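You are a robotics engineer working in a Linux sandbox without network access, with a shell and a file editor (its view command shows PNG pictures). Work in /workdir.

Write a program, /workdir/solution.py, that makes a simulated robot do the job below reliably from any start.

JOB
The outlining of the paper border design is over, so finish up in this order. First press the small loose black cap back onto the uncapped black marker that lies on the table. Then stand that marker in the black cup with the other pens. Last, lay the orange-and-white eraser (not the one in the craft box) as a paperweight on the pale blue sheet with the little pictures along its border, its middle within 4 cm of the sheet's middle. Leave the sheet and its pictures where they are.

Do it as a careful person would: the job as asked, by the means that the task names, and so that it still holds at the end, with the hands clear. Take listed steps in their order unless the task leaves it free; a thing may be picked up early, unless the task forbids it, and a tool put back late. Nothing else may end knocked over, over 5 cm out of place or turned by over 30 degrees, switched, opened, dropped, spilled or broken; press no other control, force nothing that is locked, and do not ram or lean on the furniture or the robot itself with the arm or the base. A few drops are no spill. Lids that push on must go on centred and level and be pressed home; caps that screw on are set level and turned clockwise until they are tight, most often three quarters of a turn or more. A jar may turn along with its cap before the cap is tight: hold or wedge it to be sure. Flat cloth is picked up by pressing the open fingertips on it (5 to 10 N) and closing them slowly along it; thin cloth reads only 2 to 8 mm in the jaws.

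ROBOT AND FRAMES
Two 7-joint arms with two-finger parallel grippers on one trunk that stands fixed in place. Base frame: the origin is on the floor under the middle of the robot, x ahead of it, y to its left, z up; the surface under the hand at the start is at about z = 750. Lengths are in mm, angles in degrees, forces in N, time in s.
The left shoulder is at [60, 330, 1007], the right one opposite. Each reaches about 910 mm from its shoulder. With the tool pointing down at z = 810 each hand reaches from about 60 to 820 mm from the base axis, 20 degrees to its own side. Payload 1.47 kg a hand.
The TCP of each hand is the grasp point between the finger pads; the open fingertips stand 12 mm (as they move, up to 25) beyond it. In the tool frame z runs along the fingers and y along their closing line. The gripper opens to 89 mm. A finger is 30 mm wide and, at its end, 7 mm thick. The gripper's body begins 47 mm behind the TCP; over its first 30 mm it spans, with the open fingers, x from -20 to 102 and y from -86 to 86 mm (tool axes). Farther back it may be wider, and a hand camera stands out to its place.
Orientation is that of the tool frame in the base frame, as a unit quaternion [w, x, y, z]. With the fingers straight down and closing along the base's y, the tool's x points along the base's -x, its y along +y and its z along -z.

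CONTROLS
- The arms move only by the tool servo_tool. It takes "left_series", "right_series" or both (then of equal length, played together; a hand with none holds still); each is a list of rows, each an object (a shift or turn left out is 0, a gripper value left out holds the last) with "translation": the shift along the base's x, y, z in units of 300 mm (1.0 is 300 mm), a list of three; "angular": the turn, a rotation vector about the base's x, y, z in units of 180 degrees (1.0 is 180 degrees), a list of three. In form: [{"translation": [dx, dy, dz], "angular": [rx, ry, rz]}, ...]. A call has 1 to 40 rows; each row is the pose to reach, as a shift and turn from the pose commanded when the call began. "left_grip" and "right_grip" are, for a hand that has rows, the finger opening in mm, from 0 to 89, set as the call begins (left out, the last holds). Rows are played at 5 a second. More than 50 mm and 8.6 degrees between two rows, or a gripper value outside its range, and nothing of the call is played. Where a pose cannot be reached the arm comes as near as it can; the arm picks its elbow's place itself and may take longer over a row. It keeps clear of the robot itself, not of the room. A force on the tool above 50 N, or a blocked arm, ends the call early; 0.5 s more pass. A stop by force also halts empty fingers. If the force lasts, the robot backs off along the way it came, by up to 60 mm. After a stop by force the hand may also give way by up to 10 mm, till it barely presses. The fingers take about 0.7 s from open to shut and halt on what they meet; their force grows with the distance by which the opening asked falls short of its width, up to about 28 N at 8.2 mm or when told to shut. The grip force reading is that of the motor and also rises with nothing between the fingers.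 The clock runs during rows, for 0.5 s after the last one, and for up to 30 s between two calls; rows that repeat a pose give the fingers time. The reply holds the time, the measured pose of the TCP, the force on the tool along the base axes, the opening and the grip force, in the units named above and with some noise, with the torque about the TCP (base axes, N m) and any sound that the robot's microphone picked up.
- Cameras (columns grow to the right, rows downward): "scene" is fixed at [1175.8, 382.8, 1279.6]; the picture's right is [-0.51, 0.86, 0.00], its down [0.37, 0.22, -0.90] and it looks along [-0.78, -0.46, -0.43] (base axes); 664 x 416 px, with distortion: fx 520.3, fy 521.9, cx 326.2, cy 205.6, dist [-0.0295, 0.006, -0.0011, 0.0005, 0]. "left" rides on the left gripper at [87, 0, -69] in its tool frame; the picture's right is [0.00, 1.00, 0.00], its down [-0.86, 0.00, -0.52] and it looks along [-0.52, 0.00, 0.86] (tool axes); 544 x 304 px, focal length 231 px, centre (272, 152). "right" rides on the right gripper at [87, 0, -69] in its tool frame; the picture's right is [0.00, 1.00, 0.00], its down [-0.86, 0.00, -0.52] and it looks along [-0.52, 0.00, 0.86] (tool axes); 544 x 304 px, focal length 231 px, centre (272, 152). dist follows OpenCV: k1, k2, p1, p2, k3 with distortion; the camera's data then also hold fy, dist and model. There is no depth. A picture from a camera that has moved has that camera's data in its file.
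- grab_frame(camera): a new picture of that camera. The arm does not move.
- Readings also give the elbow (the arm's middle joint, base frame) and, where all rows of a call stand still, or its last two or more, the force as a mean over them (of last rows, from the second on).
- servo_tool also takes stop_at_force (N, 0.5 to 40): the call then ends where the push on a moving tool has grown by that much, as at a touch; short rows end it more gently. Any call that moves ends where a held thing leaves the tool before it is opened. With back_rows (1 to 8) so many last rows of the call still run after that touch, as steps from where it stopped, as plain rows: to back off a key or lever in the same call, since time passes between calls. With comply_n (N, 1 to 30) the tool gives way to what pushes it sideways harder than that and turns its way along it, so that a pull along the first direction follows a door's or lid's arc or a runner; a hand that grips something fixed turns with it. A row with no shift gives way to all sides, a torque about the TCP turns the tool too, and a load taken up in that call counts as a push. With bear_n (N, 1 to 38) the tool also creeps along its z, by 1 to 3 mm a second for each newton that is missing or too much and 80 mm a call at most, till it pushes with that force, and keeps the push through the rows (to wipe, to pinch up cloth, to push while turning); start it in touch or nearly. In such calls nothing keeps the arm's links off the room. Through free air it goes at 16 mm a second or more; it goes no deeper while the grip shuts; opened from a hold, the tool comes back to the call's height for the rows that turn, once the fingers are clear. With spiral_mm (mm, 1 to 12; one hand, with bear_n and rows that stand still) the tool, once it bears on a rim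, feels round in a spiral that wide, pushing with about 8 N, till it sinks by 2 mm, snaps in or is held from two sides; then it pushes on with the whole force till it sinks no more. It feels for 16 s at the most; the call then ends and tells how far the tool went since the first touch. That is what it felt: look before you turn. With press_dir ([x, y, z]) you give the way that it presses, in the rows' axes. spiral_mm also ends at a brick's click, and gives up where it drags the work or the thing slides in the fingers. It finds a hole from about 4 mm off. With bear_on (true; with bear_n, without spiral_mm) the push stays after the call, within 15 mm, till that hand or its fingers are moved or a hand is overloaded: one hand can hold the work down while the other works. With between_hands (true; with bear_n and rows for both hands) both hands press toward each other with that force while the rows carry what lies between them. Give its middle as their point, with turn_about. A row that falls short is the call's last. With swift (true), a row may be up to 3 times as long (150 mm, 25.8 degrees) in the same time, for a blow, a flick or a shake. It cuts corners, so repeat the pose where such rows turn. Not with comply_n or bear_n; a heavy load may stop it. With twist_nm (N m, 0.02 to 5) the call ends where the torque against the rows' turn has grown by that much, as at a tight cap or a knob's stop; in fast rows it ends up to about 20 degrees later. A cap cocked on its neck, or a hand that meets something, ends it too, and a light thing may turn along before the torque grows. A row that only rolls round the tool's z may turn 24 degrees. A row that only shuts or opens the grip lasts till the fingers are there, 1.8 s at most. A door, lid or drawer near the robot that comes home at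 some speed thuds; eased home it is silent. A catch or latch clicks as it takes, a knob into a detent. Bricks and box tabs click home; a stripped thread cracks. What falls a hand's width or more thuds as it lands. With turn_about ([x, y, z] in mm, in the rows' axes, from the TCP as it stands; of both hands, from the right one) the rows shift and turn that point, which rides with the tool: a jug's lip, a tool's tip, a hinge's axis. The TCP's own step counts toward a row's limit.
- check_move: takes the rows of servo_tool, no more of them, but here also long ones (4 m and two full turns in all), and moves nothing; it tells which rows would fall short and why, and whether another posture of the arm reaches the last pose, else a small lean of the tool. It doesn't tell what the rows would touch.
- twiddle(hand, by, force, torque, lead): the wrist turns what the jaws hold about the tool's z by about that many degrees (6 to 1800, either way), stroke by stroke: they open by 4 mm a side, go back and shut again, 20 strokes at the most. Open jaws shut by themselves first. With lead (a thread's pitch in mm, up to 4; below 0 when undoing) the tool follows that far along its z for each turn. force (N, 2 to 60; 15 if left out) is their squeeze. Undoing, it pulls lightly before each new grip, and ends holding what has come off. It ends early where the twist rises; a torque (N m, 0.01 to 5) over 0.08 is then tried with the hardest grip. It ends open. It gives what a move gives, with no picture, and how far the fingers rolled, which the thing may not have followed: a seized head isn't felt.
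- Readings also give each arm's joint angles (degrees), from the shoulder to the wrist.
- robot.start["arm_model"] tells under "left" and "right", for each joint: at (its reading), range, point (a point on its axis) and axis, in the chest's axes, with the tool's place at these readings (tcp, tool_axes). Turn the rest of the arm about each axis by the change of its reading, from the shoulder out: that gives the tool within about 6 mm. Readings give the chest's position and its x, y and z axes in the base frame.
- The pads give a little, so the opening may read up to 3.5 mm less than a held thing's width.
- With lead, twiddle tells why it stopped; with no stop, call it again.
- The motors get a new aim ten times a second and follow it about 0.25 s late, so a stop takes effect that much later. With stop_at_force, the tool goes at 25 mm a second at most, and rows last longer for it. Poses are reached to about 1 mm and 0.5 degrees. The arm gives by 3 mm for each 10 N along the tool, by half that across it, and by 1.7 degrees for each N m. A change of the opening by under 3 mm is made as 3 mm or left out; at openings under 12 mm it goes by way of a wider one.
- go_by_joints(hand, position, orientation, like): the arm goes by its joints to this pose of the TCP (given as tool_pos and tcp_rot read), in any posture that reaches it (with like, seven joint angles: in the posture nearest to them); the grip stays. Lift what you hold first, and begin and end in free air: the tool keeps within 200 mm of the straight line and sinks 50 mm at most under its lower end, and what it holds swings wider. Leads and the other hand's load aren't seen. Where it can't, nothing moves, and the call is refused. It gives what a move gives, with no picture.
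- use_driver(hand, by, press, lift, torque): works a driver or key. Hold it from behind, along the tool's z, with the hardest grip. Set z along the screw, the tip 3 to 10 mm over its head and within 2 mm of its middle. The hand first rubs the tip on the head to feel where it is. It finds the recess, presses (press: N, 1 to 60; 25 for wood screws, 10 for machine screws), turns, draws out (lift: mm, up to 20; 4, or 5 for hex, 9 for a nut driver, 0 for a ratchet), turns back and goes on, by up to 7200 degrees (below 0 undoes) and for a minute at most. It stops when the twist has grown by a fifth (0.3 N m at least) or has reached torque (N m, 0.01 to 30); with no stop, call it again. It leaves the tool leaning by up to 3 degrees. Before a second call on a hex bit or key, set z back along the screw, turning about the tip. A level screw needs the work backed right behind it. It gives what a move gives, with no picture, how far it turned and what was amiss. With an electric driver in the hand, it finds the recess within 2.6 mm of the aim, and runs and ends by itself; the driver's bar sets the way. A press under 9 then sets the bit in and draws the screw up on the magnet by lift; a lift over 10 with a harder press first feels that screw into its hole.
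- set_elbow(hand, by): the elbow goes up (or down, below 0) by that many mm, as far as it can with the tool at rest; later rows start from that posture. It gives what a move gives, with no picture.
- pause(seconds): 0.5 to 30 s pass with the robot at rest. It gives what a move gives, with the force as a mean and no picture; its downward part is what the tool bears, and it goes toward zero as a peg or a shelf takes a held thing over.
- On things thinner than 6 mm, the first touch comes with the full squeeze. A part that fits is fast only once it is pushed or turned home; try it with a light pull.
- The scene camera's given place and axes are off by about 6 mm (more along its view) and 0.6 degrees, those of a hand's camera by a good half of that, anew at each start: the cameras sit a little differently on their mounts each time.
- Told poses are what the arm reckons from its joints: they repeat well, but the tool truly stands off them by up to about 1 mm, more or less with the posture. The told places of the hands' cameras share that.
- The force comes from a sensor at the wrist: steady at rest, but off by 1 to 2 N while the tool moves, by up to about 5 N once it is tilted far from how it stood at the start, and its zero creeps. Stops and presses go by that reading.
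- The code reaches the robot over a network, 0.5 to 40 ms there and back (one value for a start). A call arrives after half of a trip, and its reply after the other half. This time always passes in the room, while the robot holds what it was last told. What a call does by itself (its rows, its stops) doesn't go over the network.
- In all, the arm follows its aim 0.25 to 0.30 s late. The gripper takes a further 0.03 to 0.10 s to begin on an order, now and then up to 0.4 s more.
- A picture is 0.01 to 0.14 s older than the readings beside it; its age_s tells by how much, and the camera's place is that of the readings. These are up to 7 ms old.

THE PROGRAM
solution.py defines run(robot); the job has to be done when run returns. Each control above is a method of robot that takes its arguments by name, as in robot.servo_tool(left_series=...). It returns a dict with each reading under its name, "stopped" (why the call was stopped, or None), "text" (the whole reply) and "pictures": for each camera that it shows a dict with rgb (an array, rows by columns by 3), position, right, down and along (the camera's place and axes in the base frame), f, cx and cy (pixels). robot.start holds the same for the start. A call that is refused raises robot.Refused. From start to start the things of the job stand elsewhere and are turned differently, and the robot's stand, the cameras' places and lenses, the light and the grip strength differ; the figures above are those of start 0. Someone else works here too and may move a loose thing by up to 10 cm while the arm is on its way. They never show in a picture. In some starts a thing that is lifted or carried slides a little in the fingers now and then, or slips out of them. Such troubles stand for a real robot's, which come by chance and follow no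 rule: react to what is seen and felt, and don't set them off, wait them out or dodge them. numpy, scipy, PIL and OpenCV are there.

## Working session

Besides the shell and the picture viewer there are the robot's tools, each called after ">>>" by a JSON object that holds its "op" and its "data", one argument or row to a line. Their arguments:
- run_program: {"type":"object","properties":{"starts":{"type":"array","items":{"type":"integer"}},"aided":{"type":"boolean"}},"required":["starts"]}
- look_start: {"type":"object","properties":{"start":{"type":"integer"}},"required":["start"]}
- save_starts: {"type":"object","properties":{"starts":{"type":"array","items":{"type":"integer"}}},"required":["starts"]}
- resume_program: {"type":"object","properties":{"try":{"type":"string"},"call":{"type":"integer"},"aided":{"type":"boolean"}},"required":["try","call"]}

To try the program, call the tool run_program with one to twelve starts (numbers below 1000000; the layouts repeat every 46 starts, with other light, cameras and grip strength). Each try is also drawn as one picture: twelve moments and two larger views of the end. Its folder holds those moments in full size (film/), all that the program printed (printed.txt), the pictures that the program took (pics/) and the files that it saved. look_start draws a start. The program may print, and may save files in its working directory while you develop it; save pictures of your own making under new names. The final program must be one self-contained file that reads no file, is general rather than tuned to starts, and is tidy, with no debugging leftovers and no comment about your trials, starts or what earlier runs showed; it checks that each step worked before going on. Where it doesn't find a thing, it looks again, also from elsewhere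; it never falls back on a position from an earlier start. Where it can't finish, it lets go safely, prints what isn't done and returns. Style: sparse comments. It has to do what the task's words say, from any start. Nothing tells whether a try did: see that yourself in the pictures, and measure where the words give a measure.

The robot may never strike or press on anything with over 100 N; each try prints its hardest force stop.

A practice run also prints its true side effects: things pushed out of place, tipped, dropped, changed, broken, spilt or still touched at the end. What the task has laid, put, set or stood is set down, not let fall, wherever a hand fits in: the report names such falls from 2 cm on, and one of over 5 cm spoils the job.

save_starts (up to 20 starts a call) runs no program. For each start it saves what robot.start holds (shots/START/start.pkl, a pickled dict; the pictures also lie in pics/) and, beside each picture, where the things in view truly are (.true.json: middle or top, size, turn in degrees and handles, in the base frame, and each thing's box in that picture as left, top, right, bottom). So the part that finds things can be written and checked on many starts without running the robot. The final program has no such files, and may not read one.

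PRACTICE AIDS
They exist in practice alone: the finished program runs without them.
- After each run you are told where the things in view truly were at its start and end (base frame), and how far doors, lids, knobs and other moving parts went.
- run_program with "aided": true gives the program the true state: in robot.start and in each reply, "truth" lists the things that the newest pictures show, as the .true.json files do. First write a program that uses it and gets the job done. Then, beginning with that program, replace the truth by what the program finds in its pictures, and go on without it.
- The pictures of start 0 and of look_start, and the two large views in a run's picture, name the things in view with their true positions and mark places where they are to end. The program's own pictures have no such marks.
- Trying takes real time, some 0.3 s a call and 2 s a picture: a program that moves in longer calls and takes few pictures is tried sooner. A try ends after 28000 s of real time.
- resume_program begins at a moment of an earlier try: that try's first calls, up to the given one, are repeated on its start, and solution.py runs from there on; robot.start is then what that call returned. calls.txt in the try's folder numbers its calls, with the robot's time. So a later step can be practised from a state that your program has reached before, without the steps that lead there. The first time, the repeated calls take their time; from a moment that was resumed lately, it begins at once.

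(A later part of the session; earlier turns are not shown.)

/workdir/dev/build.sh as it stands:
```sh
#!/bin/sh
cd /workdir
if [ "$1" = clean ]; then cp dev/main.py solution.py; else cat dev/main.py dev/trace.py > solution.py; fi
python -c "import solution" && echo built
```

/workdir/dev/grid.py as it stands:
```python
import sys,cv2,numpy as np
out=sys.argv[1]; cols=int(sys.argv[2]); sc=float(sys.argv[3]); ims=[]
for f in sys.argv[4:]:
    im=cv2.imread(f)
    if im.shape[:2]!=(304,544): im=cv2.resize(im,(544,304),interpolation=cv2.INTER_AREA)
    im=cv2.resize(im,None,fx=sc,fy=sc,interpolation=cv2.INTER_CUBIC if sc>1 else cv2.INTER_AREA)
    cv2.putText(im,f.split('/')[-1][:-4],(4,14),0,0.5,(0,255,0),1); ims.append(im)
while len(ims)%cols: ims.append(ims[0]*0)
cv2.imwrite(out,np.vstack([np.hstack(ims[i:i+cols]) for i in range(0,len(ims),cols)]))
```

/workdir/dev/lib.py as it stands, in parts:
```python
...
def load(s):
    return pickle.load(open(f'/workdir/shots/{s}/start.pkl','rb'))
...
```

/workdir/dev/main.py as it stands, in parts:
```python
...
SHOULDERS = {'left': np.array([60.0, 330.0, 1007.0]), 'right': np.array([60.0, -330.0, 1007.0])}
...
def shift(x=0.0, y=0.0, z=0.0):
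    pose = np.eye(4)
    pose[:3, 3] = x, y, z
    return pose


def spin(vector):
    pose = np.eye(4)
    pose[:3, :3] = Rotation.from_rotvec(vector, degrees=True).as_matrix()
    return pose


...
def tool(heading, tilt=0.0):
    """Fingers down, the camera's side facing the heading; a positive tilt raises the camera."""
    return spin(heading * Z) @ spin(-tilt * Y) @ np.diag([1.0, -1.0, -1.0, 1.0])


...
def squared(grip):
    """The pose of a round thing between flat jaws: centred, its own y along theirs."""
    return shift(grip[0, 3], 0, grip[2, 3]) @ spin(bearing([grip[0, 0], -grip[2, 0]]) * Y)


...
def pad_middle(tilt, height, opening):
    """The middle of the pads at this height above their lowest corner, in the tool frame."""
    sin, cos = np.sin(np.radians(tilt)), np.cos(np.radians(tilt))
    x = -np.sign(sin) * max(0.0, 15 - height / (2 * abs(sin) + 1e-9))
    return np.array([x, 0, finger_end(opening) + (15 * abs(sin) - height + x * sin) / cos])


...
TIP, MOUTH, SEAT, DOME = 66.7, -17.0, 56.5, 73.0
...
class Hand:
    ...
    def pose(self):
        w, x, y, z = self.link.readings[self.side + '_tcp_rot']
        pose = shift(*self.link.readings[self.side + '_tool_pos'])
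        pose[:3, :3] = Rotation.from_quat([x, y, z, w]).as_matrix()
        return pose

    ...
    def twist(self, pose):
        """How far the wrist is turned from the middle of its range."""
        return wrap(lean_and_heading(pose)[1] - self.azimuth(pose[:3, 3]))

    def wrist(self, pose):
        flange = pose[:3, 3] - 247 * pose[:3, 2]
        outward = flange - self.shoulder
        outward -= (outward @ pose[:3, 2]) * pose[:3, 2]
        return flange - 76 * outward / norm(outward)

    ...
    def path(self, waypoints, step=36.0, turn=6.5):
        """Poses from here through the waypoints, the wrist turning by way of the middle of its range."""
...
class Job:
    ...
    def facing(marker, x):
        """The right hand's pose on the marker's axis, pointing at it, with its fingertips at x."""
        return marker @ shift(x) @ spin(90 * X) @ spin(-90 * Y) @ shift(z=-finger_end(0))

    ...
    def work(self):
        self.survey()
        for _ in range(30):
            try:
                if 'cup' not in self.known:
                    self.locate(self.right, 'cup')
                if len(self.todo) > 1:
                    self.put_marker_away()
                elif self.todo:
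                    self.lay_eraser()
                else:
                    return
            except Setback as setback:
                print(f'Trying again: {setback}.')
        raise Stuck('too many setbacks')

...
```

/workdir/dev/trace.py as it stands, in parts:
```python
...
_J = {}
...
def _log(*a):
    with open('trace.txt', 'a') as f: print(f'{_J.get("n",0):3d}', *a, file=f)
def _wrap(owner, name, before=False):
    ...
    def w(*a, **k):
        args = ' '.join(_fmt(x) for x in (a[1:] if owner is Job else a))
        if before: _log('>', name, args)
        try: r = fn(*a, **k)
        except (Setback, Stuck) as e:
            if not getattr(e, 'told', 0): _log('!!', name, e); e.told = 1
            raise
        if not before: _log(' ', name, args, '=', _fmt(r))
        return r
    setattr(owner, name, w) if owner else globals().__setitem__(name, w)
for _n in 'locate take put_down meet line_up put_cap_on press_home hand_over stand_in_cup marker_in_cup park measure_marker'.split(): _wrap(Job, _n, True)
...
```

```bash
cd /workdir && grep -v "check:" runs/012_start0/trace.txt | cut -c1-170 | grep -n "free_spot" | tail -2; grep -v "check:" runs/012_start0/trace.txt | cut -c1-170 | tail -90 | head -60; grep "check:" runs/012_start0/trace.txt | tail -60 | cut -c1-220 | awk 'NR%6==0'
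```

```text
404:636   free_spot view636 <CUP [590.9 -91.5 795. ] y0> = [589.  -97.2 795. ]
417:658   free_spot view658 <CUP [591.3 -91.  795. ] y0> = [589.6 -96.8 795. ]
626   travel right [[ 589.6  -96.8 1097.6] h4 l23] = False
630   travel right [[ 589.1  -96.6 1097.6] h64 l23] = False
630 !! stand_in_cup the marker cannot be brought over the cup
630 > stand_in_cup 
632   travel right [[ 489.3 -140.1 1097.6] h24 l23] = True
633   spot view633 cup = (<CUP [591.4 -90.9 795. ] y0>)
633   fit_held (view633) <CAPPED [ 488.  -140.8 1005.3] y-40> ok d [-1.8 -0.1 -0.9] [ 0.  -0.2 -0.3] 0.61 0.74
635   travel right [[ 544.6 -114.3 1098.6] h24 l24] = True
636   spot view636 cup = (<CUP [590.9 -91.5 795. ] y0> <CUP [590.8 -91.5 795. ] y0>)
636   fit_held (view636) <CAPPED [ 544.7 -115.1 1006.3] y98> ok d [0.7 0.1 0.3] [0.  0.3 0.3] 0.62 0.93
636   free_spot view636 <CUP [590.9 -91.5 795. ] y0> = [589.  -97.2 795. ]
640   travel right [[ 589.5  -96.6 1098.2] h24 l23] = False
644   travel right [[ 589.3  -96.5 1098.2] h44 l23] = False
648   travel right [[ 589.7  -96.9 1098.2] h4 l23] = False
652   travel right [[ 589.   -96.4 1098.2] h64 l23] = False
652 !! stand_in_cup the marker cannot be brought over the cup
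652 > stand_in_cup 
654   travel right [[ 489.  -140.2 1098.2] h24 l23] = True
655   spot view655 cup = (<CUP [591.6 -90.8 795. ] y0>)
655   fit_held (view655) <CAPPED [ 488.6 -140.1 1005.8] y-139> ok d [ 5.1 -0.2  2.2] [ 0.  -5.8 -0.4] 0.54 0.72
657   travel right [[ 553.9 -110.  1093.4] h24 l29] = True
658   spot view658 cup = (<CUP [591.3 -91.  795. ] y0> <CUP [591.3 -91.  795. ] y0> +1)
658   fit_held (view658) <CAPPED [ 557.7 -109.5 1005.8] y-143> ok d [1.1 0.  0.4] [0.  1.8 0.3] 0.56 0.73
658   free_spot view658 <CUP [591.3 -91.  795. ] y0> = [589.6 -96.8 795. ]
660   travel right [[ 586.7  -97.9 1093. ] h24 l27] = True
661   feel right [[586.2 -97.3 926. ] h24 l27] 3 = True
664   travel right [[ 591.7  -97.9 1093. ] h23 l27] = True
665   feel right [[591.7 -98.4 926. ] h24 l28] 3 = True
668   travel right [[ 586.7  -92.9 1093. ] h24 l27] = True
669   feel right [[586.7 -92.5 926. ] h24 l27] 3 = True
672   travel right [[ 581.7  -97.9 1093. ] h24 l27] = True
673   feel right [[581.2 -97.8 926. ] h24 l27] 3 = False
674   feel right [[581.2 -97.8 898. ] h24 l27] 2.5 1.5 = True
676 > marker_in_cup 
680   travel right [[ 632.6  -75.8 1016.7] h24 l10] 89 = False
682   travel right [[ 589.7  -95.1 1020.9] h24 l22] 89 = True
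683   spot view683 marker = ()
683   spot view683 cap = ()
683 > locate right sheet
687   travel right [[ 734.7 -123.2  970.3] h17 l34] 89 = False
691   travel right [[ 779.5 -109.2  975.9] h17 l22] 89 = False
693   travel right [[ 692.  -136.5  955.1] h17 l46] 89 = True
694   spot view694 sheet = (<SHEET [ 788.7 -106.5  750. ] y3> <SHEET [824.7 185.9 750. ] y5>)
694 > locate right eraser
696   travel right [[342.4 -46.1 893.7] h46 l10] 89 = True
697   spot view697 eraser = (<ERASER [336.7 -51.6 756. ] y113>)
701   travel right [[343.5 -67.6 842.8] h113 l20] 44 ([[336.2 -50.3 781.1] h113 l20]) = False
705   travel right [[347.4 -76.8 842.8] h113 l20] 44 ([[340.1 -59.5 781.1] h113 l20]) = False
709   travel right [[348.1 -78.3 839.3] h113 l30] 44 ([[337.3 -53.  781.6] h113 l30]) = False
713   travel right [[345.8 -72.9 841.3] h113 l25] 44 ([[336.7 -51.5 781.5] h113 l25]) = False
717   travel right [[349.7 -82.1 841.3] h113 l25] 44 ([[340.6 -60.7 781.5] h113 l25]) = False
721   travel right [[350.3 -83.7 836.6] h113 l35] 44 ([[338.  -54.6 781.6] h113 l35]) = False
725   travel right [[329.9 -35.5 842.8] h-67 l20] 44 ([[337.3 -52.8 781.1] h-67 l20]) = False
729   travel right [[352.  -87.5 839.3] h113 l30] 44 ([[341.2 -62.2 781.6] h113 l30]) = False
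733   travel right [[336.7 -51.6 842.5] h113 l0] 44 ([[336.7 -51.6 777.5] h113 l0]) = False
737   travel right [[340.6 -60.8 842.5] h113 l0] 44 ([[340.6 -60.8 777.5] h113 l0]) = False
741   travel right [[340.1 -59.6 843.9] h113 l10] 44 ([[336.4 -50.8 779.7] h113 l10]) = False
743   travel right [[336.7 -51.6 837.9] h23 l0] 84 ([[336.7 -51.6 772.9] h23 l0]) = True
744   spot view744 eraser = (<ERASER [336.9 -52.5 756. ] y114>)
744 > take right <ERASER [336.9 -52.5 756. ] y114> <G c2.3 [[336.9 -52.5 772.9] h24 l0] w62>
760   check: right hand would fall short: row 1, 2, 3, 4 (row 1: joint 1 at its end (1 is at the shoulder); short by 25.0 mm and 4.0 degrees; another posture of the arm reaches the last pose)
766   check: right hand would fall short: row 4, 5, 6, 7, 8, 9, 10 (row 4: joint 1 at its end (1 is at the shoulder); short by 15.0 mm and 6.0 degrees; another posture of the arm reaches the last pose)
772   check: right hand would fall short: row 2, 3, 4, 5 (row 2: joint 1 at its end (1 is at the shoulder); short by 54.0 mm and 9.0 degrees; another posture of the arm reaches the last pose)
778   check: right hand would fall short: row 3, 4, 5, 6, 7, 8, 9 (row 3: joint 1 at its end (1 is at the shoulder); short by 14.0 mm and 5.0 degrees; another posture of the arm reaches the last pose)
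786   check: right hand would fall short: row 1, 2, 3, 4 (row 1: joint 1 at its end (1 is at the shoulder); short by 12.0 mm and 3.0 degrees; another posture of the arm reaches the last pose)
792   check: right hand would fall short: row 3, 4, 5, 6, 7 (row 3: joint 1 at its end (1 is at the shoulder); short by 35.0 mm and 5.0 degrees; another posture of the arm reaches the last pose)
798   check: right hand would fall short: row 3, 4, 5, 6, 7 (row 3: joint 1 at its end (1 is at the shoulder); short by 35.0 mm and 14.0 degrees; another posture of the arm reaches the last pose)
804   check: right hand would fall short: row 3, 4, 5, 6, 7 (row 3: joint 1 at its end (1 is at the shoulder); short by 26.0 mm and 1.0 degrees; another posture of the arm reaches the last pose)
810   check: right hand would fall short: row 2, 3, 4, 5, 6 (row 2: joint 1 at its end (1 is at the shoulder); short by 36.0 mm and 12.0 degrees; another posture of the arm reaches the last pose)
816   check: right hand would fall short: row 3, 4, 5, 6, 7, 8, 9 (row 3: joint 1 at its end (1 is at the shoulder); short by 17.0 mm and 5.0 degrees; another posture of the arm reaches the last pose)
```

```bash
cd /workdir && cat dev/kin.py; python -c "
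import pickle,pprint
s=pickle.load(open('shots/0/start.pkl','rb'))
pprint.pprint(s['arm_model'],width=200,compact=True)
"; sed -n 98,110p runs/012_start0/calls.txt | cut -c1-300
```

```text
import numpy as np
from scipy.spatial.transform import Rotation as Rot
class Arm:
    def __init__(s,m,chest):
        s.at=np.array(m['at']); s.lo,s.hi=np.array(m['range']).T; s.P=np.array(m['point'])+chest
        A=np.array(m['axis']); s.A=A/np.linalg.norm(A,axis=1)[:,None]; s.tcp=np.array(m['tcp'])+chest; s.R=np.array(m['tool_axes']).T
        s.K=np.array([[[0,-a[2],a[1]],[a[2],0,-a[0]],[-a[1],a[0],0]] for a in s.A]); s.K2=s.K@s.K
    def fk(s,q):
        t=np.radians(q-s.at); E=np.eye(3)+np.sin(t)[:,None,None]*s.K+(1-np.cos(t))[:,None,None]*s.K2
        R=np.eye(3); o=np.zeros(3); P=np.empty((7,3)); A=np.empty((7,3))
        for i in range(7):
            P[i]=R@s.P[i]+o; A[i]=R@s.A[i]; R=R@E[i]; o=P[i]-R@s.P[i]
        return R@s.tcp+o,R@s.R,P,A
    def ik(s,p,R,q,margin=5,it=60):
        q=np.array(q,float)
        for _ in range(it):
            t,T,P,A=s.fk(q)
            e=np.r_[p-t,200*Rot.from_matrix(R@T.T).as_rotvec()]
            n=np.linalg.norm(e)
            if n<0.5: break
            J=np.vstack([np.cross(A,t-P).T,200*A.T])
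            e*=min(1,80/n)
            for _ in range(2):
                dq=np.degrees(J.T@np.linalg.solve(J@J.T+100*np.eye(6),e))
                st=((q<=s.lo+margin+1e-6)&(dq<0))|((q>=s.hi-margin-1e-6)&(dq>0))
                if not st.any(): break
                J[:,st]=0
            q=np.clip(q+dq,s.lo+margin,s.hi-margin)
        return q,n
{'left': {'at': [37.12, -22.93, -15.64, 122.57, -6.14, 79.67, -156.21],
          'axis': [[0.0, 0.0, -1.0], [0.6035, 0.7973, 0.0], [0.3106, -0.2351, -0.921], [0.3832, 0.9177, -0.105], [-0.9003, 0.3965, 0.1796], [0.4031, 0.9152, 0.0001], [0.0002, -0.0002, 1.0]],
          'point': [[60.0, 330.0, 0.0], [60.0, 330.0, 0.0], [-31.0, 398.9, 269.9], [14.7, 382.1, 289.5], [339.0, 248.3, 303.8], [339.0, 248.3, 303.8], [408.5, 217.6, 206.8]],
          'range': [[-175.0, 175.0], [-116.0, 118.0], [-175.0, 175.0], [-3.0, 181.0], [-175.0, 175.0], [-95.0, 178.0], [-175.0, 175.0]],
          'slides': [False, False, False, False, False, False, False],
          'tcp': [408.5, 217.7, 57.0],
          'tool_axes': [[-1.0, -0.0003, 0.0002], [-0.0003, 1.0, 0.0002], [-0.0002, 0.0002, -1.0]]},
 'right': {'at': [64.46, -30.16, -25.08, 116.99, -12.32, 90.76, -137.72],
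           'axis': [[0.0, 0.0, 1.0], [-0.9023, 0.4311, 0.0], [-0.2166, -0.4533, 0.8647], [-0.6592, 0.7212, 0.213], [0.7399, 0.6725, 0.013], [-0.6726, 0.74, -0.0004], [0.0001, -0.0005, -1.0]],
           'point': [[60.0, -330.0, 0.0], [60.0, -330.0, 0.0], [-3.5, -462.8, 253.3], [34.4, -435.3, 277.2], [298.2, -217.8, 357.4], [298.2, -217.8, 357.4], [354.4, -166.8, 260.4]],
           'range': [[-175.0, 175.0], [-116.0, 118.0], [-175.0, 175.0], [-3.0, 181.0], [-175.0, 175.0], [-95.0, 178.0], [-175.0, 175.0]],
           'slides': [False, False, False, False, False, False, False],
           'tcp': [354.4, -166.8, 110.6],
           'tool_axes': [[-1.0, 0.0003, -0.0001], [0.0003, 1.0, -0.0005], [0.0001, -0.0005, -1.0]]}}
98 146.2 s servo_tool
99 146.2 s check_move
100 149.9 s servo_tool
101 149.9 s grab_frame
102 150.0 s check_move
103 151.4 s servo_tool
104 151.4 s grab_frame
105 151.5 s check_move
106 151.5 s check_move
107 151.5 s check_move
108 151.5 s check_move
109 151.5 s check_move
110 151.5 s check_move
```

View /workdir/runs/012_start0/film.png

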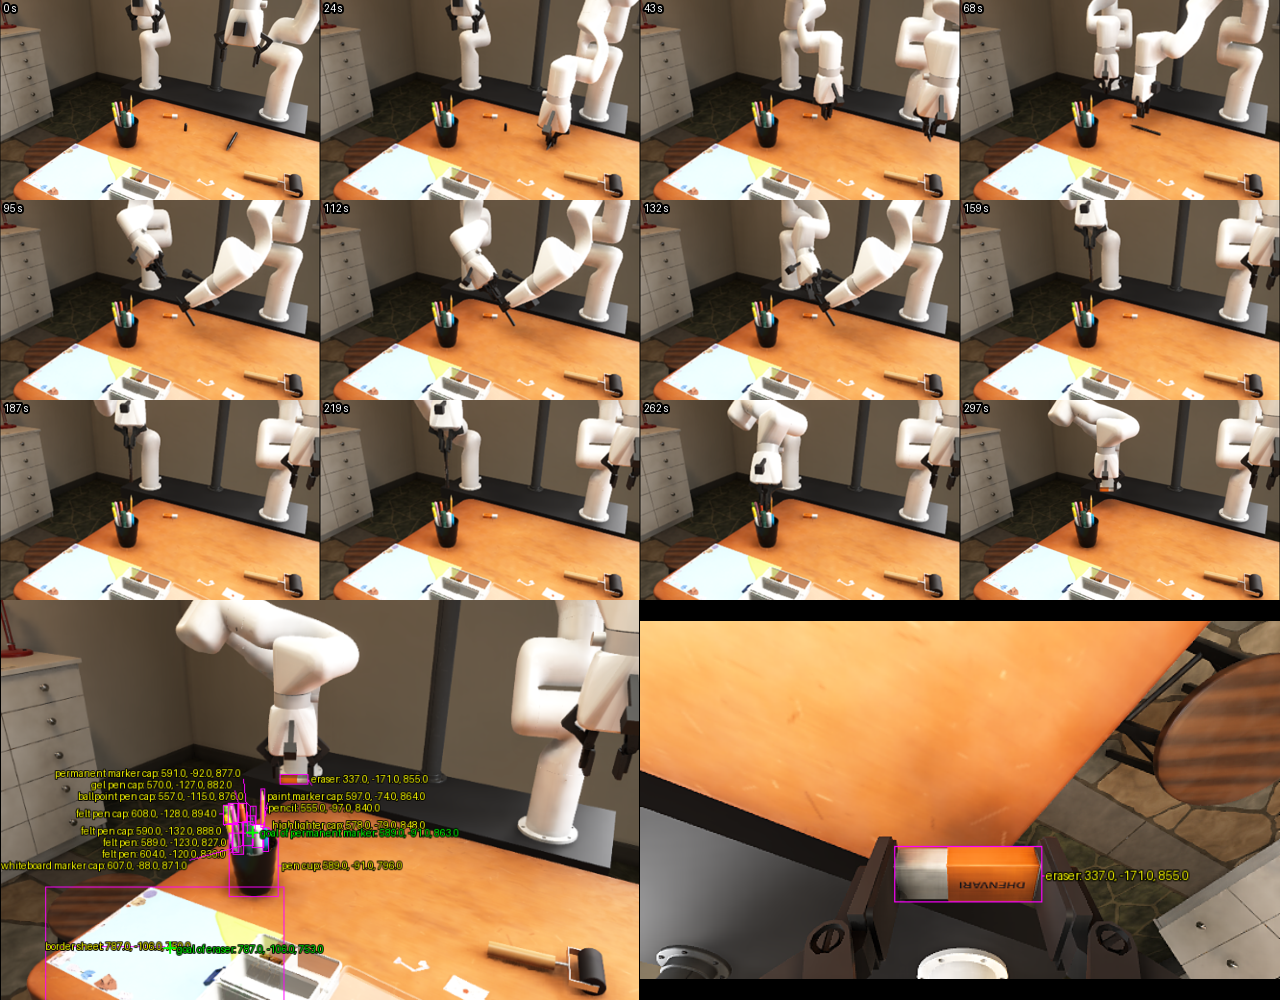

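```bash
cd /workdir && cat > solution.py <<'E'
import numpy as np
def show(tag,r):
    print(tag, r['clock'], r['right_tool_pos'], r['right_joint angles'], r.get('right_elbow'), r['right_gripper_width'], r['stopped'])
def run(robot):
    r=robot.pause(seconds=0.5); show('now',r)
    print('left', r['left_joint angles'], r['left_elbow'])
    r=robot.set_elbow(hand='right',by=200); show('elbow',r); print(r['text'][:300])
    p,q=r['right_tool_pos'],r['right_tcp_rot']
    try:
        r=robot.go_by_joints(hand='right',position=p,orientation=q,like=[24,10,0,130,0,100,0]); show('joints',r); print(r['text'][:400])
    except robot.Refused as e: print('refused',e)
    def mv(dx,dy,dz):
        n=int(np.linalg.norm([dx,dy,dz])/30)+1
        r=robot.servo_tool(right_series=[{'translation':[dx*t/n/300,dy*t/n/300,dz*t/n/300]} for t in range(1,n+1)]); show(f'mv {dx} {dy} {dz}',r)
    mv(-100,-45,0); mv(-100,-45,0); mv(100,45,0); mv(100,45,0); mv(60,30,0)
E
```

```text
(no output)
```

>>> {"op": "resume_program", "data": {
  "try": "012_start0",
  "call": 103
}}

```text
start 0: the program ran to its end; ended at 160 s after 8 calls; force stops 0; side effects: marker black/cap is still touched; picture: runs/013_start0/film.png
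truly, at the start (base frame, mm): permanent marker middle [387.0, 230.0, 756.0], turned 90.0 degrees; pen cup middle [589.0, -91.0, 796.0], turned -167.0 degrees; eraser middle [335.0, -53.0, 756.0], turned 114.0 degrees; border sheet middle [787.0, -106.0, 750.0], its own corners [[904.0, -238.0, 750.0], [886.0, 41.0, 750.0], [670.0, 26.0, 750.0], [688.0, -252.0, 750.0]], 100% lying open; ballpoint pen cap middle [557.0, -115.0, 876.0], turned -129.0 degrees; gel pen cap middle [570.0, -127.0, 882.0], turned -85.0 degrees; felt pen cap middle [590.0, -132.0, 888.0], turned -37.0 degrees; felt pen cap middle [608.0, -128.0, 894.0], turned 12.0 degrees; permanent marker cap middle [400.0, 50.0, 767.0], turned 90.0 degrees; pencil middle [555.0, -97.0, 840.0], turned -177.0 degrees; felt pen cap middle [622.0, -114.0, 886.0], turned 63.0 degrees; highlighter cap middle [578.0, -79.0, 848.0], turned -17.0 degrees; whiteboard marker cap middle [607.0, -88.0, 871.0], turned 132.0 degrees; rubber roller middle [534.0, 384.0, 762.0], turned 98.0 degrees; paint marker cap middle [597.0, -74.0, 864.0], turned -132.0 degrees; lamp cut-out middle [626.0, 224.0, 750.0], its own corners [[636.0, 197.0, 750.0], [639.0, 229.0, 750.0], [608.0, 236.0, 750.0], [621.0, 200.0, 750.0]], 100% lying open
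truly, at the end (base frame, mm): permanent marker middle [581.0, -95.0, 1009.0], turned 69.0 degrees; pen cup middle [589.0, -91.0, 796.0], turned -167.0 degrees; eraser middle [335.0, -53.0, 756.0], turned 114.0 degrees; border sheet middle [787.0, -106.0, 750.0], its own corners [[904.0, -238.0, 750.0], [886.0, 41.0, 750.0], [670.0, 26.0, 750.0], [688.0, -252.0, 750.0]], 100% lying open; permanent marker cap middle [581.0, -95.0, 1065.0], turned 45.0 degrees; felt pen cap middle [608.0, -128.0, 894.0], turned 12.0 degrees; felt pen cap middle [590.0, -132.0, 888.0], turned -37.0 degrees; felt pen cap middle [622.0, -114.0, 886.0], turned 63.0 degrees; gel pen cap middle [570.0, -127.0, 882.0], turned -85.0 degrees; ballpoint pen cap middle [557.0, -115.0, 876.0], turned -129.0 degrees; whiteboard marker cap middle [607.0, -88.0, 871.0], turned 132.0 degrees; paint marker cap middle [597.0, -74.0, 864.0], turned -132.0 degrees; highlighter cap middle [578.0, -79.0, 848.0], turned -17.0 degrees; pencil middle [555.0, -97.0, 840.0], turned -177.0 degrees; felt pen middle [604.0, -120.0, 830.0], turned 12.0 degrees; felt pen middle [589.0, -123.0, 827.0], turned -37.0 degrees
truly, parts that move: roller drum turns from 0 (shut) to 360 (open) degrees: 0.6 at the start, 0.6 to 0.6 on the way, 0.6 at the end
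now 152.4 [545.5, -113.8, 1091.8] [162.2, -43.5, -92.1, 71.4, 122.4, -80.8, -146.7] [269.1, -342.1, 1218.0] 11.8 None
left [-18.1, -27.6, 5.0, 132.4, 2.3, 75.3, -2.4] [-22.9, 298.0, 1290.8]
elbow 153.6 [545.3, -113.6, 1091.6] [169.9, -30.4, -119.7, 68.2, 146.0, -71.7, -159.3] [236.1, -314.8, 1247.0] 11.8 None
clock: 153.6
left_tool_pos: [390.1, 399.5, 1030.3]
left_tcp_rot: [0.0, 0.995, 0.103, -0.003]
left_wrist_force: [0.3, -0.3, -0.1]
left_wrist_torque: [0.05, 0.04, -0.01]
left_gripper_width: 33.4
left_grasp_force: 0.0
left_joint angles: [-18.1, -27.6, 5.1, 132.4, 2.3, 75.3, -2.4]
left_elbow: [-22.9, 29
refused it found no way there; nothing moved
mv -100 -45 0 155.1 [444.9, -158.9, 1091.6] [119.1, -23.0, -70.9, 99.9, 147.4, -66.1, -151.2] [151.0, -391.9, 1283.2] 11.8 None
mv -100 -45 0 156.5 [345.0, -204.1, 1091.2] [95.9, -38.8, -37.0, 121.6, 141.8, -72.3, -136.8] [106.8, -476.9, 1261.0] 11.8 None
mv 100 45 0 157.9 [445.6, -158.6, 1091.6] [120.7, -24.9, -70.6, 100.1, 144.9, -67.1, -149.2] [158.0, -397.1, 1280.0] 11.8 None
mv 100 45 0 159.2 [545.0, -112.9, 1092.2] [163.9, -38.4, -100.9, 70.0, 130.5, -77.2, -150.7] [256.8, -333.0, 1230.0] 11.8 None
mv 60 30 0 160.2 [578.4, -97.4, 1092.0] [175.4, -55.2, -85.1, 54.0, 104.9, -91.4, -150.2] [301.9, -297.0, 1178.1] 11.8 None
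```

```bash
cd /workdir && python - <<'E'
s=open('dev/trace.py').read()
s=s.replace("""            return r
        return call""","""            if name in ('servo_tool', 'set_elbow', 'go_by_joints'):
                for h in ('left', 'right'):
                    q = np.array(r[h + '_joint angles'])
                    if np.abs(q - _J.get(h, 0)).max() > 8: _J[h] = q; _log('      q', h, np.round(q).astype(int), name if name != 'servo_tool' else '')
            return r
        return call""")
open('dev/trace.py','w').write(s)
E
dev/build.sh && sed -i 's/for _ in range(30):\n            try/X/' solution.py && python - <<'E'
s=open('/workdir/solution.py').read()
s=s.replace("for _ in range(30):\n            try","for _ in range(3):\n            try")
open('/workdir/solution.py','w').write(s)
E
```

```text
built
```

>>> {"op": "run_program", "data": {
  "starts": [0]
}}

```text
start 0: the program ran to its end; ended at 120 s after 66 calls; force stops 1, the hardest at 50 N; side effects: none; picture: runs/014_start0/film.png
truly, at the start (base frame, mm): permanent marker middle [387.0, 230.0, 756.0], turned 90.0 degrees; pen cup middle [589.0, -91.0, 796.0], turned -167.0 degrees; eraser middle [335.0, -53.0, 756.0], turned 114.0 degrees; border sheet middle [787.0, -106.0, 750.0], its own corners [[904.0, -238.0, 750.0], [886.0, 41.0, 750.0], [670.0, 26.0, 750.0], [688.0, -252.0, 750.0]], 100% lying open; ballpoint pen cap middle [557.0, -115.0, 876.0], turned -129.0 degrees; gel pen cap middle [570.0, -127.0, 882.0], turned -85.0 degrees; felt pen cap middle [590.0, -132.0, 888.0], turned -37.0 degrees; felt pen cap middle [608.0, -128.0, 894.0], turned 12.0 degrees; permanent marker cap middle [400.0, 50.0, 767.0], turned 90.0 degrees; pencil middle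 [555.0, -97.0, 840.0], turned -177.0 degrees; felt pen cap middle [622.0, -114.0, 886.0], turned 63.0 degrees; highlighter cap middle [578.0, -79.0, 848.0], turned -17.0 degrees; whiteboard marker cap middle [607.0, -88.0, 871.0], turned 132.0 degrees; rubber roller middle [534.0, 384.0, 762.0], turned 98.0 degrees; paint marker cap middle [597.0, -74.0, 864.0], turned -132.0 degrees; lamp cut-out middle [626.0, 224.0, 750.0], its own corners [[636.0, 197.0, 750.0], [639.0, 229.0, 750.0], [608.0, 236.0, 750.0], [621.0, 200.0, 750.0]], 100% lying open
truly, at the end (base frame, mm): permanent marker middle [412.0, -78.0, 756.0], turned -176.0 degrees; pen cup middle [589.0, -91.0, 796.0], turned -167.0 degrees; eraser middle [335.0, -53.0, 756.0], turned 114.0 degrees; border sheet middle [787.0, -106.0, 750.0], its own corners [[904.0, -238.0, 750.0], [886.0, 41.0, 750.0], [670.0, 26.0, 750.0], [688.0, -252.0, 750.0]], 100% lying open; roller drum middle [525.0, 450.0, 766.0], turned to 0.6 degrees (shut 0.0, open 360.0); permanent marker cap middle [380.0, 241.0, 767.0], turned -27.0 degrees; rubber roller middle [534.0, 384.0, 762.0], turned 98.0 degrees; gel pen cap middle [570.0, -127.0, 882.0], turned -85.0 degrees; ballpoint pen cap middle [557.0, -115.0, 876.0], turned -129.0 degrees; felt pen cap middle [590.0, -132.0, 888.0], turned -37.0 degrees; felt pen cap middle [608.0, -128.0, 894.0], turned 12.0 degrees; pencil middle [555.0, -97.0, 840.0], turned -177.0 degrees; felt pen cap middle [622.0, -114.0, 886.0], turned 63.0 degrees; highlighter cap middle [578.0, -79.0, 848.0], turned -17.0 degrees; felt pen middle [589.0, -123.0, 827.0], turned -37.0 degrees; whiteboard marker cap middle [607.0, -88.0, 871.0], turned 132.0 degrees
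truly, parts that move: roller drum turns from 0 (shut) to 360 (open) degrees: 0.6 at the start, 0.6 to 0.6 on the way, 0.6 at the end; binder clip jaw turns from 0 (shut) to 35 (open) degrees: -0 at the start, -0 to -0 on the way, -0 at the end
Trying again: the arm did not get where it was sent.
Trying again: the marker slipped out of the fingers.
Trying again: the fingers did not get round the marker.
Stopping: too many setbacks.
Not done: cap the marker; stand the marker in the cup; lay the eraser on the sheet.
cpu 11 calls 66
```

```bash
cd /workdir && cut -c1-190 runs/014_start0/trace.txt | sed -n 6,200p
```

```text
  0 > locate left marker
  2       q left [  7 -25  11 155   7  39  -4] 
  2       q right [  64  -30  -25  117  -12   91 -138] 
  2   travel left [[397.9 224.3 899.8] h-17 l10] 89 = True
  3   spot view3 marker = (<BARE [386.4 230.4 755.5] y-0> <BARE [386.3 230.4 755.5] y-0> +17)
  5       q left [  2 -10  14 151   4  39  13] 
  5   travel left [[398.4 230.4 840.7] h-0 l0] 33 ([[398.4 230.4 775.7] h-0 l0]) = True
  6   spot view6 marker = (<BARE [386.1 230.5 755.5] y-0> <BARE [386.1 230.5 755.5] y-0> +20)
  6 > take left <BARE [386.1 230.5 755.5] y-0> <G c0.0 [[398.1 230.5 775.7] h-0 l0] w11>
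  8       q left [  2   0  15 153   0  27  16] 
  8   feel left [[398.1 230.5 783.7] h-0 l0] = False
  9   feel left [[398.1 230.5 768.7] h-0 l0] 3 1.5 = True
 10   nudge left [-0.   0.  -0.8] F [-0.  -0.  -0.1] 
 13       q left [  2  -8  15 152   4  36  14] 
 13 > locate right cap
 13 > park left
 15       q left [-11 -17  -1 152   0  45   0] 
 15   travel left [[390. 400. 870.] h12 l0] = True
 17       q right [ 55   7  -7 122   1  41  -1] 
 17   travel right [[407.3  57.7 904.7] h48 l10] 89 = True
 18   spot view18 cap = (<STANDING_CAP [401.3  50.8 767. ] y0> <STANDING_CAP [401.4  50.9 767. ] y0> +1)
 20       q right [ 54  16  -6 117   3  47  -2] 
 20   travel right [[401.3  50.8 851.6] h48 l0] 34.5 ([[401.3  50.8 786.6] h48 l0]) = True
 21   spot view21 cap = (<STANDING_CAP [400.9  50.3 767. ] y0> <STANDING_CAP [400.9  50.3 767. ] y0> +1)
 21 > take right <STANDING_CAP [400.9  50.3 767. ] y0> <G c0.0 [[400.9  50.3 786.6] h48 l0] w12.5>
 23   feel right [[400.9  50.3 794.6] h48 l0] = False
 24       q right [ 56  24  -8 118   5  39  -4] 
 24   feel right [[400.9  50.3 786.6] h48 l0] 3 1.5 = False
 27 > meet 
 29       q right [ 50 -27 -23 153  50  33  -2] 
 29   travel right [[386.6 -76.1 967.3] h-10 l45] None = True
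 31       q left [  23    3   -1  139   65   50 -127] 
 31   travel left [[409.2  52.4 865.5] h-100 l45] = True
 31 > measure_marker 
 32       q right [ 58 -18 -25 150  63  28 -10] 
 34   fit_held (view33 view34) <BARE [407.5  45.3 846.4] y-100> ok d [-15.9  -0.3   2.1] [-0.4 44.9 -1.6] 0.52 0.73
 34 > put_cap_on [[407.7  46.2 831.5] h-98 l91]
 34 > line_up [[407.7  46.2 831.5] h-98 l91]
 35       q left [  19    6   -5  139   73   58 -137] 
 35       q right [ 50   7  -7 110   4  62  53] 
 35 !! line_up the arm did not get where it was sent
 36   stopped: stopped in row 3 (left hand): the force on the tool passed its limit at 50 N (the readings are from after the stop) (hand on the other arm); the commanded pose is now the meas
 36 !! put_cap_on the arm did not get where it was sent
 36 > meet 
 36 > park left
 38       q left [-10 -17  -2 151  -1  46   0] 
 38   travel left [[390. 400. 870.] h12 l0] = True
 40       q right [ 49 -43 -28 163  33  34  10] 
 40   travel right [[ 346.6 -116.1  967.3] h-10 l45] None = True
 42   stopped: stopped in row 24 (left hand): the held thing left the tool; the commanded pose is now the measured one None
 42       q left [ 24   5  21 130   4  44 -55] 
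 42 !! travel the marker slipped out of the fingers
 42 > locate left marker
 44       q left [  7 -24  10 155   6  41  -4] 
 44   travel left [[396.5 224.1 899.8] h-17 l10] 89 = True
 45   spot view45 marker = (<BARE [374.2   9.3 755.5] y-97> <CAPPED [373.8   4.9 755.8] y83> +21)
 45 > park right
 47       q right [ 40 -21 -10 155  -5  46   4] 
 47   travel right [[ 340. -170.  870.] h30 l0] = True
 49       q left [ 24   8  22 131  -5  42 -47] 
 49   travel left [[373.8   5.3 840.7] h-97 l0] 33 ([[373.8   5.3 775.7] h-97 l0]) = True
 50   spot view50 marker = (<BARE [375.5  10.5 755.5] y-97> <BARE [375.5  10.3 755.5] y-97> +14)
 50 > take left <BARE [375.5  10.5 755.5] y-97> <G c0.7 [[375.    6.5 775.7] h-97 l0] w11>
 52       q left [ 25  16  20 132  -9  33 -44] 
 52   feel left [[375.    6.5 783.7] h-97 l0] = False
 53   feel left [[375.    6.5 768.7] h-97 l0] 3 1.5 = True
 54   nudge left [-0.  -0.  -0.8] F [ 0.2 -0.1 -0. ] 
 56       q left [ 24   8  22 131  -4  42 -48] 
 56 !! take the fingers did not get round the marker
 56 > park left
 58       q left [-11 -28  -1 133  -1  75   0] 
 58   travel left [[ 390.  400. 1030.] h12 l0] = True
 58 > put_down right ((4.7 [[430. 240. 767.] h117 l90]) (3.4 [[430. 240. 767.] h147 l90]) +34)
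 60       q right [ 60  44   0  76   0  60 120] 
 60   travel right [[380. 240. 832.] h-59 l0] = True
 61   feel right [[380. 240. 797.] h-59 l0] 3 = False
 62   feel right [[380. 240. 779.] h-59 l0] 2.5 1.5 = True
 64 > park right
 66       q right [ 38 -44 -23 140 -16  82  17] 
 66   travel right [[ 340. -300. 1030.] h6 l0] = True
```

View /workdir/runs/014_start0/film.png

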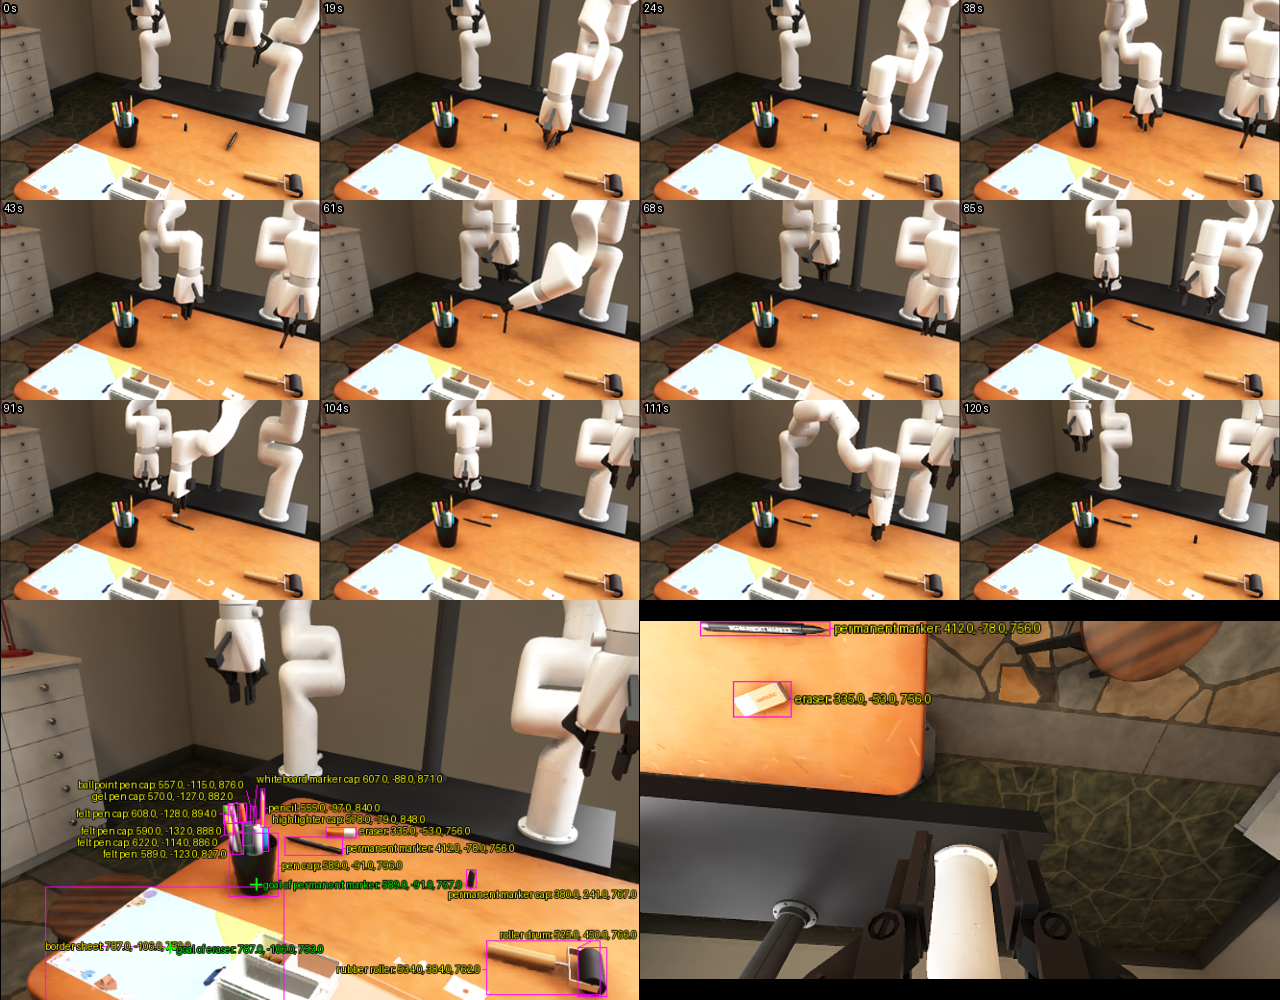

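```bash
cd /workdir && ls runs/014_start0/pics | tr '\n' ' '; python dev/grid.py pics/g.png 2 1.2 runs/014_start0/pics/033_left.png runs/014_start0/pics/034_right.png 2>&1 | tail -1; cat > dev/t1.py <<'E'
import sys; sys.path.insert(0,'dev')
from main import *
np.set_printoptions(suppress=True,precision=0,linewidth=200)
class H(Hand):
    def __init__(s,side): s.side=side; s.shoulder=SHOULDERS[side]
def bend(h,pose):
    r=h.wrist(pose)-h.shoulder; d=norm(r)
    el=np.arcsin(r[2]/d)-np.arccos(np.clip((351.2**2+d*d-297.7**2)/(2*351.2*d),-1,1))-np.radians(12.75)
    o=r*[1,1,0]/norm(r[:2])
    n=o*np.sin(el)-Z*np.cos(el); s=np.cross(Z,o)
    return np.degrees(np.arcsin(pose[:3,2]@n)), np.degrees(np.arcsin(pose[:3,2]@s))
L,R=H('left'),H('right')
g=shift(12,0,0)@tool(0)@shift(*-pad_middle(0,4.7,11)); lp=inv(g)
for tilt in (45,55):
 for h in (-120,-100,-80):
  for x,y,z in [(400,0,890),(400,100,890),(400,200,890),(400,100,950),(400,100,1010),(320,100,950),(480,100,950)]:
    m=shift(x,y,z)@tool(h,tilt)@shift(-TIP)
    m=shift(x,y,z)@tool(h,tilt)@inv(tool(0))@shift(-TIP) if False else m
    lp2=squared(lp)
    hold=m@inv(lp2); face=Job.facing(m,40); grip=m@spin(90*X)@inv(Job.HANGING)
    print(tilt,h,(x,y,z),'L',np.array(bend(L,hold)),round(L.twist(hold)),'face',np.array(bend(R,face)),'grip',np.array(bend(R,grip)),round(R.twist(grip)))
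E
python dev/t1.py
```

```text
000_left.json 000_left.png 000_right.json 000_right.png 000_scene.json 000_scene.png 004_left.json 004_left.png 007_left.json 007_left.png 013_left.json 013_left.png 022_right.json 022_right.png 025_right.json 025_right.png 030_right.json 030_right.png 040_left.json 040_left.png 041_right.json 041_right.png 055_left.json 055_left.png 061_left.json 061_left.png 068_left.json 068_left.png AttributeError: 'NoneType' object has no attribute 'shape'
45 -120 (400, 0, 890) L [ 35. -43.] -82 face [-19.  15.] grip [-25. -19.] -85
45 -120 (400, 100, 890) L [ 44. -38.] -93 face [-19.   8.] grip [-16. -25.] -92
45 -120 (400, 200, 890) L [ 54. -32.] -107 face [-13.   2.] grip [ -8. -30.] -98
45 -120 (400, 100, 950) L [ 49. -38.] -93 face [-8.  8.] grip [ -6. -26.] -92
45 -120 (400, 100, 1010) L [ 52. -38.] -93 face [3. 8.] grip [  3. -27.] -92
45 -120 (320, 100, 950) L [ 48. -38.] -87 face [-10.   1.] grip [ -1. -34.] -100
45 -120 (480, 100, 950) L [ 50. -38.] -98 face [-4. 13.] grip [ -9. -19.] -86
45 -100 (400, 0, 890) L [ 17. -45.] -61 face [-4. 33.] grip [-31.   3.] -64
45 -100 (400, 100, 890) L [ 28. -44.] -73 face [-8. 25.] grip [-27.  -5.] -72
45 -100 (400, 200, 890) L [ 41. -39.] -87 face [-7. 20.] grip [-20. -10.] -78
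45 -100 (400, 100, 950) L [ 35. -44.] -73 face [ 1. 26.] grip [-16.  -5.] -72
45 -100 (400, 100, 1010) L [ 41. -44.] -73 face [10. 26.] grip [-4. -5.] -72
45 -100 (320, 100, 950) L [ 36. -43.] -67 face [-4. 20.] grip [-14. -13.] -79
45 -100 (480, 100, 950) L [ 36. -44.] -77 face [ 7. 30.] grip [-14.   1.] -66
45 -80 (400, 0, 890) L [ -4. -37.] -40 face [14. 43.] grip [-20.  25.] -44
45 -80 (400, 100, 890) L [ 10. -44.] -52 face [ 8. 39.] grip [-23.  16.] -51
45 -80 (400, 200, 890) L [ 26. -44.] -67 face [ 7. 35.] grip [-20.   9.] -57
45 -80 (400, 100, 950) L [ 20. -44.] -52 face [15. 39.] grip [-12.  16.] -51
45 -80 (400, 100, 1010) L [ 29. -44.] -52 face [23. 40.] grip [-1. 17.] -51
45 -80 (320, 100, 950) L [ 25. -44.] -45 face [10. 36.] grip [-15.   9.] -59
45 -80 (480, 100, 950) L [ 20. -44.] -57 face [21. 41.] grip [-7. 22.] -45
55 -120 (400, 0, 890) L [ 31. -51.] -82 face [-2. 12.] grip [ -7. -21.] -82
55 -120 (400, 100, 890) L [ 42. -44.] -93 face [-1.  6.] grip [ -0. -26.] -90
55 -120 (400, 200, 890) L [ 53. -36.] -106 face [4. 2.] grip [  8. -29.] -96
55 -120 (400, 100, 950) L [ 45. -44.] -93 face [9. 6.] grip [  9. -27.] -90
55 -120 (400, 100, 1010) L [ 47. -43.] -93 face [20.  6.] grip [ 18. -27.] -90
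55 -120 (320, 100, 950) L [ 44. -43.] -86 face [8. 1.] grip [ 14. -32.] -97
55 -120 (480, 100, 950) L [ 46. -44.] -97 face [13. 10.] grip [  7. -21.] -84
55 -100 (400, 0, 890) L [ 11. -55.] -61 face [ 8. 25.] grip [-14.  -3.] -62
55 -100 (400, 100, 890) L [ 25. -53.] -72 face [ 6. 20.] grip [-11.  -9.] -69
55 -100 (400, 200, 890) L [ 39. -45.] -87 face [ 9. 16.] grip [ -4. -14.] -75
55 -100 (400, 100, 950) L [ 30. -52.] -72 face [15. 20.] grip [  0. -10.] -69
55 -100 (400, 100, 1010) L [ 34. -52.] -72 face [25. 20.] grip [ 11. -10.] -69
55 -100 (320, 100, 950) L [ 31. -51.] -66 face [12. 16.] grip [  3. -17.] -77
55 -100 (480, 100, 950) L [ 31. -53.] -77 face [20. 23.] grip [ 1. -4.] -63
55 -80 (400, 0, 890) L [-15. -45.] -40 face [21. 33.] grip [-10.  16.] -41
55 -80 (400, 100, 890) L [  3. -54.] -51 face [18. 30.] grip [-11.   9.] -49
55 -80 (400, 200, 890) L [ 22. -53.] -66 face [19. 27.] grip [-7.  3.] -55
55 -80 (400, 100, 950) L [ 12. -54.] -51 face [26. 30.] grip [0. 9.] -49
55 -80 (400, 100, 1010) L [ 19. -55.] -51 face [34. 30.] grip [11.  9.] -49
55 -80 (320, 100, 950) L [ 16. -55.] -44 face [21. 28.] grip [-1.  2.] -56
55 -80 (480, 100, 950) L [ 12. -54.] -56 face [32. 32.] grip [ 4. 14.] -43
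```

View /workdir/pics/g.png

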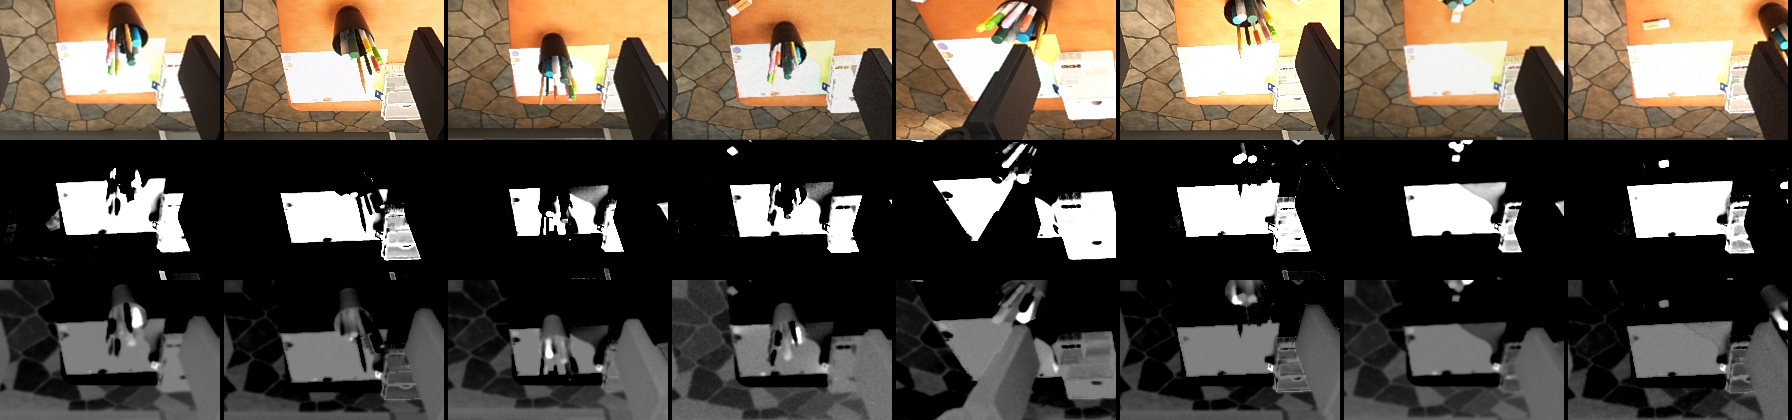

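```bash
cd /workdir && python dev/grid.py pics/g.png 2 1.2 runs/014_start0/pics/040_left.png runs/014_start0/pics/041_right.png; cat dev/vis.py; head -c 600 runs/014_start0/pics/040_left.json
```

```text
import sys; sys.path.insert(0,'/workdir/dev')
import numpy as np, cv2, json, pickle
from scipy.spatial.transform import Rotation
def P(rep,h):
    q=rep[h+'_tcp_rot']; T=np.eye(4); T[:3,:3]=Rotation.from_quat([*q[1:],q[0]]).as_matrix(); T[:3,3]=rep[h+'_tool_pos']; return T
def pic(path):
    d=json.load(open(path[:-4]+'.json')); d['rgb']=cv2.imread(path)[:,:,::-1].copy(); return d
def draw(view,items,crop=None,sc=4,gamma=0.7):
    im=(255*(view.rgb[:,:,::-1]/255)**gamma).astype(np.uint8).copy()
    im[view.open<0.5]=im[view.open<0.5]*0.7+np.array([60,0,0])
    x0,y0,x1,y1=crop or (0,0,im.shape[1],im.shape[0])
    im=cv2.resize(im[y0:y1,x0:x1],None,fx=sc,fy=sc,interpolation=cv2.INTER_CUBIC)
    for parts,T in items:
        p,n=view.outline(parts,T); px=view.project(p@T[:3,:3].T+T[:3,3])
        for u,v in px: cv2.circle(im,(int((u-x0+.5)*sc),int((v-y0+.5)*sc)),1 if sc>2 else 0,(0,255,0),-1)
    return im
def hs(ims):
    H=max(i.shape[0] for i in ims); return np.hstack([np.pad(i,((0,H-i.shape[0]),(0,4),(0,0))) for i in ims])
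def vs(ims):
    W=max(i.shape[1] for i in ims); return np.vstack([np.pad(i,((0,4),(0,W-i.shape[1]),(0,0))) for i in ims])
def grid(ims,c): return vs([hs(ims[i:i+c]) for i in range(0,len(ims),c)])
{"position": [407.8, 40.0, 979.6], "right": [-0.9844, 0.1757, 0.0094], "down": [0.1681, 0.955, -0.2441], "along": [-0.0518, -0.2388, -0.9698], "f": 231.3, "cx": 272.0, "cy": 152.0, "age_s": 0.02}
```

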